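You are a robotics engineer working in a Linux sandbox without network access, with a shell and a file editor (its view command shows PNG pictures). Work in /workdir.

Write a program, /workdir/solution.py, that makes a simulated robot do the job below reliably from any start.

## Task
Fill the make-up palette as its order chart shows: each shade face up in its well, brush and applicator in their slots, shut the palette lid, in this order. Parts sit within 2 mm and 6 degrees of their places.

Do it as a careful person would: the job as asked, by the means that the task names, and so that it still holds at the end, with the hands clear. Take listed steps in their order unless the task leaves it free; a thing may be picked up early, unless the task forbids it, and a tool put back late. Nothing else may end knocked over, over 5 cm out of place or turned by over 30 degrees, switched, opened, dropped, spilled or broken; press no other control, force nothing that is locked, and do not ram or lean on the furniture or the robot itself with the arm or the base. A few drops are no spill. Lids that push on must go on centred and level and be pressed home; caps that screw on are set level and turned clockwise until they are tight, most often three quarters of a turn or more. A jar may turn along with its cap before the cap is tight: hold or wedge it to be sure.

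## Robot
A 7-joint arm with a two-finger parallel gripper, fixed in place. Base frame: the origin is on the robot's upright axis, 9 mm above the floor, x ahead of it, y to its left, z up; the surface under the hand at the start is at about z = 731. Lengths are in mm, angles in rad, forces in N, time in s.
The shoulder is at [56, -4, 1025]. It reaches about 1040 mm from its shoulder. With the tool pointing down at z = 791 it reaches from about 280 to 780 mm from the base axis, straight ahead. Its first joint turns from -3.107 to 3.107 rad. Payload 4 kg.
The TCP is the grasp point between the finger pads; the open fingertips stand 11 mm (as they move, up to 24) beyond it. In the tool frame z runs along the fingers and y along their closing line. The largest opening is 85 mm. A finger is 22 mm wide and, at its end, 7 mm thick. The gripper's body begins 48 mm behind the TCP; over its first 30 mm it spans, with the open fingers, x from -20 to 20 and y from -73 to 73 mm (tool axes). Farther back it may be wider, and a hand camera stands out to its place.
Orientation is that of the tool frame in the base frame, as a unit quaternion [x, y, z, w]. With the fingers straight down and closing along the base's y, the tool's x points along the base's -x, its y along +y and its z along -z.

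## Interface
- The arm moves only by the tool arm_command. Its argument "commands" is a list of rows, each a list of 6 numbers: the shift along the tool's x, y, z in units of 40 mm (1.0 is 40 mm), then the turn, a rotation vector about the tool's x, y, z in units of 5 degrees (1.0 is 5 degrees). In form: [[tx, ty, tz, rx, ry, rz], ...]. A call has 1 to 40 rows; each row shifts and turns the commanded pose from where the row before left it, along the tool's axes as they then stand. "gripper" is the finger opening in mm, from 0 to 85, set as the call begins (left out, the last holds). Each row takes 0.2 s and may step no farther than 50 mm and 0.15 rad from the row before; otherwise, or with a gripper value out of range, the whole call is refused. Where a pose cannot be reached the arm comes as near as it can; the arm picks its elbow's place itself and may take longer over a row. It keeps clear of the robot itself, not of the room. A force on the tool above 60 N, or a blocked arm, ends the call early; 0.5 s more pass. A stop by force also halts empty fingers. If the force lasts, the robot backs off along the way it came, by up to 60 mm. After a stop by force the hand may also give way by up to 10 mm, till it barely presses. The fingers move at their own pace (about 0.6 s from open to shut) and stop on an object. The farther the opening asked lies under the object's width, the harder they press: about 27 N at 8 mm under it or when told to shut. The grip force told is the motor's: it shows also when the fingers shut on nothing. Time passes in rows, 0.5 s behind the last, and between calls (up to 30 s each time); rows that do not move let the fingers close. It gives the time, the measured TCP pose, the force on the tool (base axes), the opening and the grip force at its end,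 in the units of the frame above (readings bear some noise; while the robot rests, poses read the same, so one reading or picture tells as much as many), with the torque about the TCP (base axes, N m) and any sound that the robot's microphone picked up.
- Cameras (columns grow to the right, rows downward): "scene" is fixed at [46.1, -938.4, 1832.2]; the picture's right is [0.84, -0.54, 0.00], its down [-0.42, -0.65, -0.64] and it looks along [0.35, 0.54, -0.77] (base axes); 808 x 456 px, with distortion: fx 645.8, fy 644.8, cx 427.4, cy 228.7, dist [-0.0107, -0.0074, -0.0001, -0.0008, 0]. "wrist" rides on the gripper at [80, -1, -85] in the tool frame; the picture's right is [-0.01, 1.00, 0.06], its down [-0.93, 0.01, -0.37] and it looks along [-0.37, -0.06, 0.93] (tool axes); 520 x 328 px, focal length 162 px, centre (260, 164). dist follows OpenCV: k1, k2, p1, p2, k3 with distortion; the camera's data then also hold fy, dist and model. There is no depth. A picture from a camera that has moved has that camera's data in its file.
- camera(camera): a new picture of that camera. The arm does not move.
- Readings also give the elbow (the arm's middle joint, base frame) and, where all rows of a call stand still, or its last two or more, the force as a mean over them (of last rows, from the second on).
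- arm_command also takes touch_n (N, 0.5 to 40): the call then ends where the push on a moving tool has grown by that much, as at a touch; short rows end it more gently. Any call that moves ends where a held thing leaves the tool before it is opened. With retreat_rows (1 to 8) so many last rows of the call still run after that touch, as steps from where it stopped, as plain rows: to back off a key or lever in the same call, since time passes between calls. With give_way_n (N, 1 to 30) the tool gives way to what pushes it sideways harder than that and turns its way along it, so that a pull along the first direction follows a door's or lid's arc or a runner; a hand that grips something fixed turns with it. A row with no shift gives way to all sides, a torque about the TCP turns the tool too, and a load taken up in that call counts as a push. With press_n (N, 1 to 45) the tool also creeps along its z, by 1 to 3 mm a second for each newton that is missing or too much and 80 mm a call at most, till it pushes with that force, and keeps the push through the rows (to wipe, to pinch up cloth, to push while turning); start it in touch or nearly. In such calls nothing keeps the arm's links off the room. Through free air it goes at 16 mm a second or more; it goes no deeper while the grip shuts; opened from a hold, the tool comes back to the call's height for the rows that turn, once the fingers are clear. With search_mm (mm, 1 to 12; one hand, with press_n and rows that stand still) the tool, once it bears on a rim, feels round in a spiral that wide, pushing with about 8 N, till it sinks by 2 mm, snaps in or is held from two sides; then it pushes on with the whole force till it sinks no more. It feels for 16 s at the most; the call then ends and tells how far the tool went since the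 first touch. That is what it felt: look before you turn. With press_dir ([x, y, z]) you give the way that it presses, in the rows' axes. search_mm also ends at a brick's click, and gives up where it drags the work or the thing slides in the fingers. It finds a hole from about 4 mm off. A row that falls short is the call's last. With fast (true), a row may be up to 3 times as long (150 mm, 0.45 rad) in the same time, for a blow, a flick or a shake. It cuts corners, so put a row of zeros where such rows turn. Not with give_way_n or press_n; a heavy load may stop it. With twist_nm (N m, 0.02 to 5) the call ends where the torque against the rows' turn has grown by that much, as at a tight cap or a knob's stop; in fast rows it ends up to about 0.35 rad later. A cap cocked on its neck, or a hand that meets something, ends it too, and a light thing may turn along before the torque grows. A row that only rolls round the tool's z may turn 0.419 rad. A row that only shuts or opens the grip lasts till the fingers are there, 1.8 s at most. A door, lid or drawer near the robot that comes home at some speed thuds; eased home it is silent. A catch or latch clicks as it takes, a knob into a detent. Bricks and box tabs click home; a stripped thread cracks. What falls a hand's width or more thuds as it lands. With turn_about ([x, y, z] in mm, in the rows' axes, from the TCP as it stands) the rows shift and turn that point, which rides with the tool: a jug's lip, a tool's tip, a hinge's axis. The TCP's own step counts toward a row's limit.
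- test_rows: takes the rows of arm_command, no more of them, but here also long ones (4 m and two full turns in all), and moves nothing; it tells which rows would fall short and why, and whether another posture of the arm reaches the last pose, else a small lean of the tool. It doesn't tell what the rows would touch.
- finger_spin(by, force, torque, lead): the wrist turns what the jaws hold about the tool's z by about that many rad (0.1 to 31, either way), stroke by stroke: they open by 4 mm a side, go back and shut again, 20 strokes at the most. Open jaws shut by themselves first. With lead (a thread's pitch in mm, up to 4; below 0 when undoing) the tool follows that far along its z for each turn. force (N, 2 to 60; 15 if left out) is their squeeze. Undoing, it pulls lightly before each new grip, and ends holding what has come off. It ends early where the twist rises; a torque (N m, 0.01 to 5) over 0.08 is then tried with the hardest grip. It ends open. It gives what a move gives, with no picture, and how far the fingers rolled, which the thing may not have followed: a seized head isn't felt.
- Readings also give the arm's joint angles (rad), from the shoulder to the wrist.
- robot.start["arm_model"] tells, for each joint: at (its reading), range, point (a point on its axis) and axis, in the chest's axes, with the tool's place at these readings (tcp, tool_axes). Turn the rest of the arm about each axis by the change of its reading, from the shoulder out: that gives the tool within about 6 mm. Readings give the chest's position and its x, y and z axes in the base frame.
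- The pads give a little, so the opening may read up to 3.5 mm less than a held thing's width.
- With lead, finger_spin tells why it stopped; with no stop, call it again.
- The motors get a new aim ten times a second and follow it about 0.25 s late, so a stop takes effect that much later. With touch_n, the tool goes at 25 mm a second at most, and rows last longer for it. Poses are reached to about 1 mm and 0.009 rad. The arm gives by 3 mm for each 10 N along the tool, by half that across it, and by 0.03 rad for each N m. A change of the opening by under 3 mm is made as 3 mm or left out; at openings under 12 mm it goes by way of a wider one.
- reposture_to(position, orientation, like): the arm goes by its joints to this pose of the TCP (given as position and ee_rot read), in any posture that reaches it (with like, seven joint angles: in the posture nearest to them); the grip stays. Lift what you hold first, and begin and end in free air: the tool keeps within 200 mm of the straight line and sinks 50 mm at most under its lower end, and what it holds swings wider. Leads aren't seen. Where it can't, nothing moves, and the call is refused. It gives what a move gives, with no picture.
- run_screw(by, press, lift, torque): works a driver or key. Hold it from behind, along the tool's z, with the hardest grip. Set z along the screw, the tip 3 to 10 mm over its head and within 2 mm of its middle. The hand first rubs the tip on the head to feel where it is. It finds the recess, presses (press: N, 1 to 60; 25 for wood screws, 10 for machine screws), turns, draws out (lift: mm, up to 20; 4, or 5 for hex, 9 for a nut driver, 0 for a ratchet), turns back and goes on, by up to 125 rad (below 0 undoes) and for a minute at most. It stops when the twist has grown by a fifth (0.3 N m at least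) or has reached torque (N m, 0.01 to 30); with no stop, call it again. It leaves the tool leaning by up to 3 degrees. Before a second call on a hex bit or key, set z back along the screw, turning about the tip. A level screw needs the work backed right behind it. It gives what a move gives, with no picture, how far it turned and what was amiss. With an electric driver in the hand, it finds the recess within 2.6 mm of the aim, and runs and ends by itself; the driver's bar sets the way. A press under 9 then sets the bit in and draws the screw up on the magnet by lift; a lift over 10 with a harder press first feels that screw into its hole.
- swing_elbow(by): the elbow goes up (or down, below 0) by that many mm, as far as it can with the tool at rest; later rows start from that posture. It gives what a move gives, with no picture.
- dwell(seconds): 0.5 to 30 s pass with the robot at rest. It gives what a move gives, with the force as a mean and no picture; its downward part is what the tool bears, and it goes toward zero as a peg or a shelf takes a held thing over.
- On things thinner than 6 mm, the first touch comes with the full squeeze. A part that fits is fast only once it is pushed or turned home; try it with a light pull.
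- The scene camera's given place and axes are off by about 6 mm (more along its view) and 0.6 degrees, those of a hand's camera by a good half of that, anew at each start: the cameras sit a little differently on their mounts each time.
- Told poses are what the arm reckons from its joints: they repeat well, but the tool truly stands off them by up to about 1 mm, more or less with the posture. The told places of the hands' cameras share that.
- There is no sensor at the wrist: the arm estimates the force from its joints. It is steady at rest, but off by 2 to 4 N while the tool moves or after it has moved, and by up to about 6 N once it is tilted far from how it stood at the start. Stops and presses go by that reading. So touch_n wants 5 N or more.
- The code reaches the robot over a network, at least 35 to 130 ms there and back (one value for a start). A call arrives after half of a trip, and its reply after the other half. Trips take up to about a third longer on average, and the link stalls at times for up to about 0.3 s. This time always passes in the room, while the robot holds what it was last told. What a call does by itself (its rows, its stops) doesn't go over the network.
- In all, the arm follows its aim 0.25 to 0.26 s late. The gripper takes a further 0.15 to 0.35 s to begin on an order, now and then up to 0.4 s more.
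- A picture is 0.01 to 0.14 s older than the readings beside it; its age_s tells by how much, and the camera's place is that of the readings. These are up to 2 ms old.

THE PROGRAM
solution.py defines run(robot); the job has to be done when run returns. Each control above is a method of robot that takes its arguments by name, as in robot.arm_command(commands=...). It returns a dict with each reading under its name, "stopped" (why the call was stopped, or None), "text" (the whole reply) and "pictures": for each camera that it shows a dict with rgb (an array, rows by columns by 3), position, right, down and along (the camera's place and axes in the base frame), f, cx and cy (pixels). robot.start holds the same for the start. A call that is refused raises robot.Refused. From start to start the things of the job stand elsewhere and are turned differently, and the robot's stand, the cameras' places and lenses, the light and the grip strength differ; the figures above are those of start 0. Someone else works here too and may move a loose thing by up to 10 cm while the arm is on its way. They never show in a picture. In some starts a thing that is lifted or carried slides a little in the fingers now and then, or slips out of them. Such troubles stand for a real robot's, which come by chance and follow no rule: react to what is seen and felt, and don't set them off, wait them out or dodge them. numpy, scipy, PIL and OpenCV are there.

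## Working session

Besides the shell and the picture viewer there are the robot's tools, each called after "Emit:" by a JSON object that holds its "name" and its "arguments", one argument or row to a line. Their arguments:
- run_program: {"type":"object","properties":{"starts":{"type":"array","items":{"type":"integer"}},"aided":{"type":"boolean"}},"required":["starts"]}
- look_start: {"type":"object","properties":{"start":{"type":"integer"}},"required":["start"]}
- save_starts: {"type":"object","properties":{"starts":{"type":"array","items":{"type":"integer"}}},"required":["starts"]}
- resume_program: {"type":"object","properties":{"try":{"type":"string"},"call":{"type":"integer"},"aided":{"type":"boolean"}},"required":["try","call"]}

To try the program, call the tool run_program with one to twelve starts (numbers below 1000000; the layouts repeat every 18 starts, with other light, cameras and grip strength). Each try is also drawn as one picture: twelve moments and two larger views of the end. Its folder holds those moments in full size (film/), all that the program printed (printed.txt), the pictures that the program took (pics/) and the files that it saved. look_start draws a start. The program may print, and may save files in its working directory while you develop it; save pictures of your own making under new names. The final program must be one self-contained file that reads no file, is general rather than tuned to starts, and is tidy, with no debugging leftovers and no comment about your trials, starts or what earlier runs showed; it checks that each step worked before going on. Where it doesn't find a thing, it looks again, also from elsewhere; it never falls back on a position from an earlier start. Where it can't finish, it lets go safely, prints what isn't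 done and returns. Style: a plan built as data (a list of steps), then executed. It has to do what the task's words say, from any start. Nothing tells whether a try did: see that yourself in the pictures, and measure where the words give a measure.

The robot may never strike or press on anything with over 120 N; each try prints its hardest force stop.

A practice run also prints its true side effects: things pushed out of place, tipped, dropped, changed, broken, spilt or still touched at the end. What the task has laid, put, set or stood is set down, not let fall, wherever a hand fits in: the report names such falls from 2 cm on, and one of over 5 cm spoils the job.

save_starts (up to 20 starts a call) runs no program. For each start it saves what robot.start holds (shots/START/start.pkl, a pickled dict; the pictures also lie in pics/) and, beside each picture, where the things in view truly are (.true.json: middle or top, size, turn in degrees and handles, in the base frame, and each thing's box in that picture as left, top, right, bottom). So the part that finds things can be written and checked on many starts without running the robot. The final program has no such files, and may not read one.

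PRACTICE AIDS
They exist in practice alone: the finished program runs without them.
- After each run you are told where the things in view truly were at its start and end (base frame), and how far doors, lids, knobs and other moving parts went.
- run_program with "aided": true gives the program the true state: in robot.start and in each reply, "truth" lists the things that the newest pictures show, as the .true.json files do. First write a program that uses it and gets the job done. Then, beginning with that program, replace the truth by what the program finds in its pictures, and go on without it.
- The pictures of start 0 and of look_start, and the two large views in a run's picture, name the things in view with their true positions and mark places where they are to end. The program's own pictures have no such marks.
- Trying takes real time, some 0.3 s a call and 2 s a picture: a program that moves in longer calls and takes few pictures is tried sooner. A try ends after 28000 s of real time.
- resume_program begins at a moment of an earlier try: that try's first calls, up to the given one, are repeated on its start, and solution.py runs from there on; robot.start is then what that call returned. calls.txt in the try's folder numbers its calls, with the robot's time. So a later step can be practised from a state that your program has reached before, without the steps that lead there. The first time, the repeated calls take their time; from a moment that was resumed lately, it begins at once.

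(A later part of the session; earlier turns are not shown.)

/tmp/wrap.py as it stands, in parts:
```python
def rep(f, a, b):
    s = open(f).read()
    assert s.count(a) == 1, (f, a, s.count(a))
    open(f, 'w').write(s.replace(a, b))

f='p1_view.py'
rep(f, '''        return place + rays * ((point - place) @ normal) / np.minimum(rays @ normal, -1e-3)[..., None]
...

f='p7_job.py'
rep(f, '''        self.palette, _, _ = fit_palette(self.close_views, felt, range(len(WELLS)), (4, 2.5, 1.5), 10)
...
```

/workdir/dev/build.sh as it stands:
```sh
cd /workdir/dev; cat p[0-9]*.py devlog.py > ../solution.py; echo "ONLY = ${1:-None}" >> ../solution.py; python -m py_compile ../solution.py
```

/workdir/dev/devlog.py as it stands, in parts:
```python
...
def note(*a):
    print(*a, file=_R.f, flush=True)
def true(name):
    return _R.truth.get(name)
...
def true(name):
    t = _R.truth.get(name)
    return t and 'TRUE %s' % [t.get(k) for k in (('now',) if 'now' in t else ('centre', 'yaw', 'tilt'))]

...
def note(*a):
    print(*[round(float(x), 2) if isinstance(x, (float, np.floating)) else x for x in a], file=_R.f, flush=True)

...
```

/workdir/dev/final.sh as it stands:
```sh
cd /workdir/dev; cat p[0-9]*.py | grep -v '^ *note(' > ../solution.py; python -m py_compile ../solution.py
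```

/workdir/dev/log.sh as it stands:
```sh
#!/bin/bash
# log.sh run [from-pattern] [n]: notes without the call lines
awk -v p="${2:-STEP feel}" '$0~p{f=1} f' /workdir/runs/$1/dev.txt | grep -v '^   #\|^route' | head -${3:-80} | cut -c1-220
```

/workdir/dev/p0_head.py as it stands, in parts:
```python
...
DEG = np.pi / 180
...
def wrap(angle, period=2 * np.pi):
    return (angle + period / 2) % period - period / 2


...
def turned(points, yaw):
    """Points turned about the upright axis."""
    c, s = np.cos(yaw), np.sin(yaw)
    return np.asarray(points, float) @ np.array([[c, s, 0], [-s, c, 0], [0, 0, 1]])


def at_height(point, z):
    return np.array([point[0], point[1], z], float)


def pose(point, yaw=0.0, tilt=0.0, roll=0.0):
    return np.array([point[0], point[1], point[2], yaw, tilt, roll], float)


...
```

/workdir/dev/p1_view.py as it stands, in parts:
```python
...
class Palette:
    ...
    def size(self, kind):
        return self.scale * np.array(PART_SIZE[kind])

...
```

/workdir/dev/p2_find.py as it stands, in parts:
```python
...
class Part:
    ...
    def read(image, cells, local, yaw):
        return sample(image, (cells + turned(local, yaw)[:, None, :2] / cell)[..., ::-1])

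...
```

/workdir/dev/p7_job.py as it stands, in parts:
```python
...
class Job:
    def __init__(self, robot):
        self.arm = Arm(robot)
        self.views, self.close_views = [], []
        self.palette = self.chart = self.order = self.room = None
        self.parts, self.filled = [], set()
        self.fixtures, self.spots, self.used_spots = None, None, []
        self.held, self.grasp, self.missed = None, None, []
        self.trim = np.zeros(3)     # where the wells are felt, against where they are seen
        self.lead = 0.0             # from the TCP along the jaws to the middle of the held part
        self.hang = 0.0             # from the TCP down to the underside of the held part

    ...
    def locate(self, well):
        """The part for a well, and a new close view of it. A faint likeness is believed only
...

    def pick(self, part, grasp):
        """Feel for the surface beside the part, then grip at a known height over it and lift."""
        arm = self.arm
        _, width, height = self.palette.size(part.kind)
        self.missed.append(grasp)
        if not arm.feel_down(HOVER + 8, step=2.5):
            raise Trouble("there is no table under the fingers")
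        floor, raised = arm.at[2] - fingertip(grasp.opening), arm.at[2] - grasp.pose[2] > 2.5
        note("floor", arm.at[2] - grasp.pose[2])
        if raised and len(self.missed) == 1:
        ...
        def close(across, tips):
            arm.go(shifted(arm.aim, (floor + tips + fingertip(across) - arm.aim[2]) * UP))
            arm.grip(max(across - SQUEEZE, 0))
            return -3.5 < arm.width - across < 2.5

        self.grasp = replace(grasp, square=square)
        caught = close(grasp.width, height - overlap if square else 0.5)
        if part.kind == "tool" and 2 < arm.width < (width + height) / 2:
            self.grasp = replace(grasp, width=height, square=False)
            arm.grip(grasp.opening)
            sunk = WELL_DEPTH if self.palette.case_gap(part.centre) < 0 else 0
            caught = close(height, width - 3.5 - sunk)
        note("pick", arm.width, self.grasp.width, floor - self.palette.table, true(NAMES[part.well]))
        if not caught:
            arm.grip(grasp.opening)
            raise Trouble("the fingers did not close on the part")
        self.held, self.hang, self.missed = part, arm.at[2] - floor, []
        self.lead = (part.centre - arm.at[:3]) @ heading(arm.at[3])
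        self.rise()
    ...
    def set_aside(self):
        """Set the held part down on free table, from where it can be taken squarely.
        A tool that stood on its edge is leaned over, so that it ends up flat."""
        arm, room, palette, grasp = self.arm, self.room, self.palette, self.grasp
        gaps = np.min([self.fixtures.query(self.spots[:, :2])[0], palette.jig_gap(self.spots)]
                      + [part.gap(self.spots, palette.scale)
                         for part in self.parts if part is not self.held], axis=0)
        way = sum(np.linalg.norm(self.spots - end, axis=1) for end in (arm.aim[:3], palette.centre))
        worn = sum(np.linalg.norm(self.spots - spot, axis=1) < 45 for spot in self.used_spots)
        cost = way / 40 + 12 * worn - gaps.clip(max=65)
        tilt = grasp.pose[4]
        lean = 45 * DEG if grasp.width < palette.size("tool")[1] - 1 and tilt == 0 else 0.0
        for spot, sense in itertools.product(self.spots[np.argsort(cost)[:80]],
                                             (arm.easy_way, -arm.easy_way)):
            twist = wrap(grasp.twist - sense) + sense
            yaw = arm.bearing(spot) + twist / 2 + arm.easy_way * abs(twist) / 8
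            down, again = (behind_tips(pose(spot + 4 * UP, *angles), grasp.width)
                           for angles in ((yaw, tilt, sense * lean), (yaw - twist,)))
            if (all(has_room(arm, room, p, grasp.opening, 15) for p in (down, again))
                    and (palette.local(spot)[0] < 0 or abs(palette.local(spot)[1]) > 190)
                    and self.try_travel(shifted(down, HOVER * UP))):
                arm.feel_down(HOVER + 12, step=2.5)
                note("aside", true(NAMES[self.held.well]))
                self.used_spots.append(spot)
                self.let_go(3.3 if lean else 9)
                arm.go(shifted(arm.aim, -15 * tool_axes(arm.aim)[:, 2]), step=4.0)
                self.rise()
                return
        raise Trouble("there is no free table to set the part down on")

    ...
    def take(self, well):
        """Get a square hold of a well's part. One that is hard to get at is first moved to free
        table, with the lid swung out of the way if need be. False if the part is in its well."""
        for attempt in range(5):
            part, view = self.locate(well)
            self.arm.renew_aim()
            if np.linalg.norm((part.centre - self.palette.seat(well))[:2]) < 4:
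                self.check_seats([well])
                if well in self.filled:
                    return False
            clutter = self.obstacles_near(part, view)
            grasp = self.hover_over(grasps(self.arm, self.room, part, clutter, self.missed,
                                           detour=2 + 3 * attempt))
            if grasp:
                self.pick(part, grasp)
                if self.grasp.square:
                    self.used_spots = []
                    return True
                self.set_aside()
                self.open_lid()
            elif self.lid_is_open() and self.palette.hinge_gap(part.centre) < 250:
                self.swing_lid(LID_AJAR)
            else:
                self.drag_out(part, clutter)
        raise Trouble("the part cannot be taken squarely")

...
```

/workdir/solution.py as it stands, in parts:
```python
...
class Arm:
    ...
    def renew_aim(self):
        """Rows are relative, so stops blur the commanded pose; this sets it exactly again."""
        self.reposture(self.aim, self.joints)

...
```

View /tmp/sheet.png

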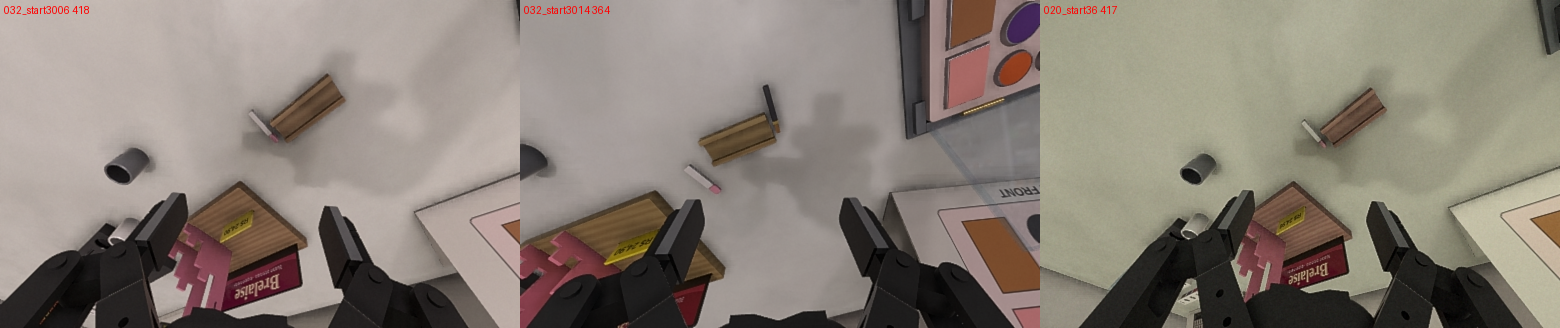

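```bash
cd /workdir/dev && mkdir -p bak33 && cp p[0-9]*.py bak33/ && cat > /tmp/e2.py <<'EOF'
exec(open('/tmp/wrap.py').read().split("f='p1_view.py'")[0])
f='p7_job.py'
rep(f, '''        self.trim = np.zeros(3) ''', '''        self.leans = {}             # by well: the lean that lays a tool on its edge flat
        self.trim = np.zeros(3) ''')
rep(f, '''    def pick(self, part, grasp):
''', '''    def lean_back(self, part):
        """A tool on its edge has rolled off the nearest thing, so it is leaned towards that."""
        beside = self.fixtures.data[self.fixtures.query(part.centre[:2], 50)[1]].mean(0)
        return np.copysign(45 * DEG, turned(part.centre - at_height(beside, 0), -part.yaw)[1])

    def pick(self, part, grasp):
''')
rep(f, '''            self.grasp = replace(grasp, width=height, square=False)
''', '''            self.grasp = replace(grasp, width=height, square=False)
            self.leans.setdefault(part.well, self.lean_back(part))
''')
rep(f, '''        tilt = grasp.pose[4]
        lean = 45 * DEG if grasp.width < palette.size("tool")[1] - 1 and tilt == 0 else 0.0
''', '''        tilt, on_edge = grasp.pose[4], grasp.width < palette.size("tool")[1] - 1
        lean = self.leans[self.held.well] * np.cos(grasp.twist) if on_edge and tilt == 0 else 0.0
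''')
rep(f, '(yaw, tilt, sense * lean)', '(yaw, tilt, lean)')
rep(f, 'note("aside", true(', 'note("aside", lean, arm.easy_way, arm.joints, true(')
EOF
python /tmp/e2.py; bash build.sh "[11,12]"
```

```text
(no output)
```

Emit:
{"name": "run_program", "arguments": {
  "starts": [3014,3006,18,26],
  "aided": true
}}

```text
start 3014: the program ran to its end; ended at 232 s after 148 calls; force stops 0; side effects: none; picture: runs/033_start3014/film.png
truly, at the start (base frame, mm): cream eyeshadow middle [719.0, 215.0, 744.0], turned 119.0 degrees; gold eyeshadow middle [518.0, 206.0, 744.0], turned -116.0 degrees; orange eyeshadow middle [456.0, -196.0, 744.0], turned 60.0 degrees; pink eyeshadow middle [393.0, -293.0, 744.0], turned 99.0 degrees; red eyeshadow middle [604.0, -185.0, 744.0], turned -169.0 degrees; purple eyeshadow middle [473.0, -280.0, 744.0], turned 53.0 degrees; teal eyeshadow middle [647.0, 283.0, 744.0], turned 102.0 degrees; brown eyeshadow middle [444.0, 102.0, 744.0], turned 61.0 degrees; black eyeshadow middle [405.0, 288.0, 744.0], turned -87.0 degrees; pink blusher middle [622.0, 157.0, 744.0], turned 106.0 degrees; brown bronzer middle [573.0, 228.0, 744.0], turned -149.0 degrees; eye brush middle [549.0, -247.0, 745.0], turned -126.0 degrees; sponge applicator middle [588.0, -364.0, 743.0], turned -76.0 degrees; palette lid middle [690.0, -1.0, 807.0], turned to 125.0 degrees (shut 0.0, open 125.0); palette case middle [579.0, 7.0, 750.0], turned -94.0 degrees; green eyeshadow middle [660.0, 222.0, 744.0], turned -94.0 degrees
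truly, at the end (base frame, mm): cream eyeshadow middle [719.0, 215.0, 744.0], turned 119.0 degrees; gold eyeshadow middle [518.0, 206.0, 744.0], turned -116.0 degrees; orange eyeshadow middle [456.0, -196.0, 744.0], turned 60.0 degrees; pink eyeshadow middle [393.0, -293.0, 744.0], turned 99.0 degrees; red eyeshadow middle [604.0, -185.0, 744.0], turned -169.0 degrees; purple eyeshadow middle [473.0, -280.0, 744.0], turned 53.0 degrees; teal eyeshadow middle [647.0, 283.0, 744.0], turned 102.0 degrees; brown eyeshadow middle [444.0, 102.0, 744.0], turned 61.0 degrees; black eyeshadow middle [405.0, 288.0, 744.0], turned -87.0 degrees; pink blusher middle [622.0, 157.0, 744.0], turned 106.0 degrees; brown bronzer middle [573.0, 228.0, 744.0], turned -149.0 degrees; eye brush middle [615.0, 87.0, 754.0], turned -94.0 degrees; sponge applicator middle [556.0, 92.0, 754.0], turned -95.0 degrees; palette lid middle [690.0, -1.0, 807.0], turned to 125.0 degrees (shut 0.0, open 125.0); palette case middle [579.0, 7.0, 750.0], turned -94.0 degrees; green eyeshadow middle [660.0, 222.0, 744.0], turned -94.0 degrees
truly, parts that move: palette lid turns from 0 (shut) to 125 (open) degrees: 125 at the start, 125 to 125 on the way, 125 at the end
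The palette is filled and shut.

start 3006: the program ran to its end; ended at 206 s after 127 calls; force stops 0; side effects: none; picture: runs/033_start3006/film.png
truly, at the start (base frame, mm): cream eyeshadow middle [379.0, -517.0, 736.0], turned 161.0 degrees; gold eyeshadow middle [348.0, 133.0, 736.0], turned -135.0 degrees; orange eyeshadow middle [582.0, 133.0, 736.0], turned -139.0 degrees; pink eyeshadow middle [730.0, -10.0, 736.0], turned 176.0 degrees; red eyeshadow middle [377.0, -113.0, 736.0], turned 16.0 degrees; purple eyeshadow middle [404.0, -225.0, 736.0], turned -78.0 degrees; teal eyeshadow middle [740.0, -310.0, 736.0], turned -3.0 degrees; brown eyeshadow middle [387.0, -18.0, 736.0], turned 45.0 degrees; black eyeshadow middle [323.0, -249.0, 736.0], turned -61.0 degrees; pink blusher middle [762.0, 161.0, 736.0], turned 119.0 degrees; brown bronzer middle [722.0, 99.0, 736.0], turned 39.0 degrees; eye brush middle [604.0, -434.0, 734.0], turned -75.0 degrees; sponge applicator middle [505.0, -514.0, 737.0], turned -109.0 degrees; palette lid middle [637.0, -169.0, 807.0], turned to 111.3 degrees (shut 0.0, open 125.0); green eyeshadow middle [631.0, 8.0, 736.0], turned -74.0 degrees; palette case middle [541.0, -163.0, 741.0], turned -94.0 degrees
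truly, at the end (base frame, mm): cream eyeshadow middle [379.0, -517.0, 736.0], turned 161.0 degrees; gold eyeshadow middle [348.0, 133.0, 736.0], turned -135.0 degrees; orange eyeshadow middle [582.0, 133.0, 736.0], turned -139.0 degrees; pink eyeshadow middle [730.0, -10.0, 736.0], turned 176.0 degrees; red eyeshadow middle [377.0, -113.0, 736.0], turned 16.0 degrees; purple eyeshadow middle [404.0, -225.0, 736.0], turned -78.0 degrees; teal eyeshadow middle [740.0, -310.0, 736.0], turned -3.0 degrees; brown eyeshadow middle [387.0, -18.0, 736.0], turned 45.0 degrees; black eyeshadow middle [323.0, -249.0, 736.0], turned -61.0 degrees; pink blusher middle [762.0, 161.0, 736.0], turned 119.0 degrees; brown bronzer middle [722.0, 99.0, 736.0], turned 39.0 degrees; eye brush middle [576.0, -82.0, 746.0], turned -94.0 degrees; sponge applicator middle [518.0, -78.0, 746.0], turned 87.0 degrees; palette lid middle [650.0, -170.0, 798.0], turned to 125.0 degrees (shut 0.0, open 125.0); palette case middle [541.0, -163.0, 741.0], turned -94.0 degrees; green eyeshadow middle [631.0, 8.0, 736.0], turned -74.0 degrees
truly, parts that move: palette lid turns from 0 (shut) to 125 (open) degrees: 111.3 at the start, 111.3 to 125 on the way, 125 at the end
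The palette is filled and shut.

start 18: the program ran to its end; ended at 177 s after 111 calls; force stops 0; side effects: none; picture: runs/033_start18/film.png
truly, at the start (base frame, mm): cream eyeshadow middle [379.0, -517.0, 736.0], turned 161.0 degrees; gold eyeshadow middle [348.0, 133.0, 736.0], turned -135.0 degrees; orange eyeshadow middle [582.0, 133.0, 736.0], turned -139.0 degrees; pink eyeshadow middle [730.0, -10.0, 736.0], turned 176.0 degrees; red eyeshadow middle [377.0, -113.0, 736.0], turned 16.0 degrees; purple eyeshadow middle [404.0, -225.0, 736.0], turned -78.0 degrees; teal eyeshadow middle [740.0, -310.0, 736.0], turned -3.0 degrees; brown eyeshadow middle [387.0, -18.0, 736.0], turned 45.0 degrees; black eyeshadow middle [323.0, -249.0, 736.0], turned -61.0 degrees; pink blusher middle [762.0, 161.0, 736.0], turned 119.0 degrees; brown bronzer middle [722.0, 99.0, 736.0], turned 39.0 degrees; eye brush middle [604.0, -434.0, 734.0], turned -75.0 degrees; sponge applicator middle [506.0, -514.0, 737.0], turned -93.0 degrees; palette lid middle [637.0, -169.0, 807.0], turned to 111.3 degrees (shut 0.0, open 125.0); palette case middle [541.0, -163.0, 741.0], turned -94.0 degrees; blue eyeshadow middle [453.0, -340.0, 736.0], turned -86.0 degrees
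truly, at the end (base frame, mm): cream eyeshadow middle [379.0, -517.0, 736.0], turned 161.0 degrees; gold eyeshadow middle [348.0, 133.0, 736.0], turned -135.0 degrees; orange eyeshadow middle [582.0, 133.0, 736.0], turned -139.0 degrees; pink eyeshadow middle [730.0, -10.0, 736.0], turned 176.0 degrees; red eyeshadow middle [377.0, -113.0, 736.0], turned 16.0 degrees; purple eyeshadow middle [404.0, -225.0, 736.0], turned -78.0 degrees; teal eyeshadow middle [740.0, -310.0, 736.0], turned -3.0 degrees; brown eyeshadow middle [387.0, -18.0, 736.0], turned 45.0 degrees; black eyeshadow middle [323.0, -249.0, 736.0], turned -61.0 degrees; pink blusher middle [762.0, 161.0, 736.0], turned 119.0 degrees; brown bronzer middle [722.0, 99.0, 736.0], turned 39.0 degrees; eye brush middle [575.0, -82.0, 746.0], turned -94.0 degrees; sponge applicator middle [517.0, -78.0, 746.0], turned 86.0 degrees; palette lid middle [645.0, -169.0, 802.0], turned to 119.2 degrees (shut 0.0, open 125.0); palette case middle [541.0, -163.0, 741.0], turned -94.0 degrees; green eyeshadow middle [631.0, 8.0, 736.0], turned -74.0 degrees
truly, parts that move: palette lid turns from 0 (shut) to 125 (open) degrees: 111.3 at the start, 111.3 to 119.2 on the way, 119.2 at the end
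Setback in step 'fill the front tool slot': stopped in row 8: the held thing left the tool; the commanded pose is now the measured one
The palette is filled and shut.

start 26: the program ran to its end; ended at 330 s after 220 calls; force stops 0; side effects: none; picture: runs/033_start26/film.png
truly, at the start (base frame, mm): cream eyeshadow middle [719.0, 215.0, 744.0], turned 119.0 degrees; gold eyeshadow middle [518.0, 206.0, 744.0], turned -116.0 degrees; orange eyeshadow middle [456.0, -196.0, 744.0], turned 60.0 degrees; pink eyeshadow middle [393.0, -293.0, 744.0], turned 99.0 degrees; red eyeshadow middle [604.0, -185.0, 744.0], turned -169.0 degrees; purple eyeshadow middle [473.0, -280.0, 744.0], turned 53.0 degrees; teal eyeshadow middle [647.0, 283.0, 744.0], turned 102.0 degrees; brown eyeshadow middle [444.0, 102.0, 744.0], turned 61.0 degrees; black eyeshadow middle [405.0, 288.0, 744.0], turned -87.0 degrees; pink blusher middle [622.0, 157.0, 744.0], turned 106.0 degrees; brown bronzer middle [573.0, 228.0, 744.0], turned -149.0 degrees; eye brush middle [548.0, -248.0, 745.0], turned -88.0 degrees; sponge applicator middle [588.0, -364.0, 743.0], turned -76.0 degrees; palette lid middle [690.0, -1.0, 807.0], turned to 125.0 degrees (shut 0.0, open 125.0); grey swab cup middle [475.0, -517.0, 760.0], turned -125.0 degrees; blue eyeshadow middle [477.0, -137.0, 744.0], turned -68.0 degrees
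truly, at the end (base frame, mm): cream eyeshadow middle [719.0, 215.0, 744.0], turned 119.0 degrees; gold eyeshadow middle [518.0, 206.0, 744.0], turned -116.0 degrees; orange eyeshadow middle [456.0, -196.0, 744.0], turned 60.0 degrees; pink eyeshadow middle [393.0, -293.0, 744.0], turned 99.0 degrees; red eyeshadow middle [604.0, -185.0, 744.0], turned -169.0 degrees; purple eyeshadow middle [473.0, -280.0, 744.0], turned 53.0 degrees; teal eyeshadow middle [647.0, 283.0, 744.0], turned 102.0 degrees; brown eyeshadow middle [444.0, 102.0, 744.0], turned 61.0 degrees; black eyeshadow middle [405.0, 288.0, 744.0], turned -87.0 degrees; pink blusher middle [622.0, 157.0, 744.0], turned 106.0 degrees; brown bronzer middle [573.0, 228.0, 744.0], turned -149.0 degrees; eye brush middle [614.0, 88.0, 754.0], turned -94.0 degrees; sponge applicator middle [555.0, 92.0, 754.0], turned -93.0 degrees; palette lid middle [690.0, 0.0, 807.0], turned to 125.0 degrees (shut 0.0, open 125.0); palette case middle [579.0, 7.0, 750.0], turned -94.0 degrees; green eyeshadow middle [660.0, 222.0, 744.0], turned -94.0 degrees
truly, parts that move: palette lid turns from 0 (shut) to 125 (open) degrees: 125 at the start, 125 to 125 on the way, 125 at the end
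Setback in step 'fill the front tool slot': stopped in row 10: the held thing left the tool; the commanded pose is now the measured one
Setback in step 'fill the front tool slot': the fingers did not close on the part
The palette is filled and shut.
```

```bash
cd /workdir; for s in 3006 18; do echo == $s; bash dev/log.sh 033_start$s 'STEP fill the front tool' 40 | grep -E '^(fitted|grasp|floor|pick|aside|TROUBLE)' | cut -c1-150; done; grep -h ^aside runs/033_start{3014,26}/dev.txt | cut -c1-150
```

```text
== 3006
fitted P(tool [ 509.2 -515.1  737.5] y-4.0 w12 d15.7 p-0.1 b0.1) 0.84 TRUE [[505.0, -514.0, 737.0], -109.0, 90]
grasp G([ 508.6 -523.1  748.1] [-94.   0.   0.] w50.9 o66 tw-90 False)
floor 0.55
pick 50.8 50.93 0.55 TRUE [[509.0, -514.0, 737.0], -88.0, 90]
aside 0.0 -1.0 [-0.27  1.28  1.28  1.42  1.91 -1.34 -0.21] TRUE [[442.0, -412.0, 737.0], 39.0, 90]
fitted P(tool [ 445.4 -412.3  737.4] y346.3 w12 d11.1 p-0.0 b0.0) 0.47 TRUE [[442.0, -412.0, 737.0], -104.0, 90]
grasp G([ 442.5 -411.6  754.5] [-14.   0.   0.] w10.6 o26 tw0 True)
floor 0.55
pick 6.4 6.37 0.55 TRUE [[442.0, -412.0, 737.0], -102.0, 90]
aside 0.79 -1.0 [-0.91  1.18  0.75  1.48  1.87 -1.61  1.23] TRUE [[381.0, -380.0, 737.0], 40.0, 135]
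fitted P(tool [ 379.7 -381.3  737.5] y309.9 w12 d8.8 p-0.4 b0.0) 1.0 TRUE [[381.0, -380.0, 737.0], 40.0, 144]
grasp G([ 377.8 -379.   754.5] [-50.   0.   0.] w10.6 o26 tw0 True)
floor 0.55
pick 10.4 10.61 0.55 TRUE [[380.0, -381.0, 734.0], 40.0, 180]
== 18
fitted P(tool [ 506.3 -515.3  738.1] y-2.5 w12 d12.0 p-0.1 b0.1) 0.84 TRUE [[506.0, -514.0, 737.0], -93.0, 90]
grasp G([ 506.  -523.3  748.7] [-93.   0.   0.] w50.8 o66 tw-90 False)
floor 0.47
pick 50.8 50.79 0.47 TRUE [[505.0, -514.0, 737.0], -33.0, 90]
TROUBLE stopped in row 8: the held thing left the tool; the commanded pose is now the measured one
fitted P(tool [ 550.1 -389.9  738.1] y52.5 w12 d10.1 p0.1 b0.1) 0.97 TRUE [[548.0, -391.0, 734.0], 143.0, 180]
grasp G([ 548.3 -392.3  755.1] [53.  0.  0.] w10.6 o26 tw0 True)
floor 0.3
pick 10.5 10.58 0.3 TRUE [[548.0, -391.0, 735.0], 143.0, 180]
aside 0.0 -1.0 [ 0.45  1.28  1.35  1.68  2.18 -1.58  0.9 ] TRUE [[437.0, -84.0, 745.0], -103.0, 88]
aside 0.79 -1.0 [-0.05  1.14  0.91  1.93  1.92 -1.62  1.65] TRUE [[424.0, -17.0, 745.0], -94.0, 44]
aside 0.0 -1.0 [ 0.7   1.07  1.32  2.22  1.83 -0.95  0.2 ] TRUE [[415.0, -77.0, 743.0], -70.0, 0]
aside 0.0 -1.0 [ 0.49  1.21  1.25  1.69  2.24 -1.5   0.85] TRUE [[441.0, -65.0, 745.0], -97.0, 90]
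aside 0.79 -1.0 [-0.02  1.11  0.87  1.94  1.93 -1.58  1.64] TRUE [[419.0, 1.0, 745.0], -90.0, 45]
aside 0.0 -1.0 [ 0.75  1.06  1.3   2.23  1.83 -0.93  0.21] TRUE [[420.0, -61.0, 743.0], -65.0, 0]
aside -0.79 -1.0 [ 1.33  1.32  1.18  1.94  2.58 -0.85  0.06] TRUE [[410.0, 20.0, 747.0], -86.0, 45]
aside -0.79 -1.0 [ 1.17  1.33  1.19  1.93  2.57 -0.86  0.07] TRUE [[421.0, -42.0, 745.0], -96.0, 45]
```

```bash
cd /workdir/dev && cat > /tmp/e3.py <<'EOF'
exec(open('/tmp/wrap.py').read().split("f='p1_view.py'")[0])
f='p7_job.py'
rep(f, '''            self.leans.setdefault(part.well, self.lean_back(part))
''', '')
rep(f, '''            part, view = self.locate(well)
            self.arm.renew_aim()
''', '''            part, view = self.locate(well)
            self.leans.setdefault(well, self.lean_back(part))
            self.arm.renew_aim()
''')
EOF
python /tmp/e3.py; bash log.sh 033_start26 'STEP fill the front tool' 60 | grep -E '^(fitted|grasp|floor|pick|aside|TROUBLE)' | cut -c1-130; bash final.sh; python /tmp/unused.py; awk 'length>100' ../solution.py
```

```text
fitted P(tool [ 588.9 -362.2  746.5] y14.1 w12 d8.3 p0.1 b0.0) 1.0 TRUE [[588.0, -364.0, 743.0], -76.0, 0]
grasp G([ 588.6 -361.2  758.2] [-76.   8.   0.] w51.5 o66 tw-90 False)
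floor 0.78
pick 51.2 51.46 2.15 TRUE [[589.0, -363.0, 743.0], -76.0, 0]
aside 0.0 -1.0 [ 0.75  1.06  1.3   2.23  1.83 -0.93  0.21] TRUE [[420.0, -61.0, 743.0], -65.0, 0]
fitted P(tool [420.7 -59.  746.5] y24.8 w12 d7.7 p-0.1 b0.0) 1.0 TRUE [[420.0, -61.0, 743.0], -65.0, 0]
grasp G([417.9 -60.2 763.4] [25.  0.  0.] w10.7 o26 tw0 True)
floor 0.52
pick 10.8 10.72 0.52 TRUE [[420.0, -60.0, 743.0], -65.0, 0]
TROUBLE stopped in row 10: the held thing left the tool; the commanded pose is now the measured one
fitted P(tool [549.8  76.2 762.5] y-2.7 w12 d8.8 p-0.0 b0.0) 0.69 TRUE [[551.0, 75.0, 761.0], 169.0, 90]
grasp G([546.8  76.3 779.5] [-3.  0.  0.] w10.7 o26 tw0 False)
floor -4.47
pick 15.6 10.72 11.62 TRUE [[550.0, 74.0, 761.0], 171.0, 90]
TROUBLE the fingers did not close on the part
fitted P(tool [548.1  75.8 762.5] y-2.5 w12 d10.0 p0.0 b-0.0) 0.81 TRUE [[550.0, 74.0, 761.0], 171.0, 90]
grasp G([561.1  75.2 779.5] [-3.  0.  0.] w10.7 o26 tw0 False)
floor 0.23
pick 6.4 6.43 16.32 TRUE [[550.0, 75.0, 761.0], 82.0, 90]
aside -0.79 -1.0 [ 1.33  1.32  1.18  1.94  2.58 -0.85  0.06] TRUE [[410.0, 20.0, 747.0], -86.0, 45]
fitted P(tool [412.8  17.6 746.5] y2.6 w12 d9.3 p-0.1 b-0.0) 0.73 TRUE [[410.0, 16.0, 745.0], -88.0, 90]
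grasp G([409.8  17.5 763.4] [3. 0. 0.] w10.7 o26 tw0 True)
floor 0.72
pick 6.4 6.43 0.72 TRUE [[410.0, 16.0, 745.0], 138.0, 90]
aside -0.79 -1.0 [ 1.17  1.33  1.19  1.93  2.57 -0.86  0.07] TRUE [[421.0, -42.0, 745.0], -96.0, 45]
fitted P(tool [421.7 -36.8 746.5] y354.0 w12 d7.6 p-0.4 b-0.0) 0.97 TRUE [[421.0, -38.0, 743.0], -96.0, 0]
grasp G([418.7 -36.5 763.4] [-6.  0.  0.] w10.7 o26 tw0 True)
floor 0.42
pick 10.8 10.72 0.42 TRUE [[421.0, -38.0, 743.0], -96.0, 0]
unused global run
undefined ['fault']
```

```bash
cd /workdir; cp solution.py dev/final_v3.py; grep -c "note(" solution.py; grep -n "note(" solution.py | cut -c1-80; python -c "print([(s,s%18) for s in (720009,720017,720018,720026)])"
```

```text
3
1254:    def take_note(self, view, centre, reach):
1287:            seen = self.take_note(view, view.on_level(view.centre, self.pal
1294:            part = view and self.best(well, self.take_note(view, place, 130
[(720009, 9), (720017, 17), (720018, 0), (720026, 8)]
```

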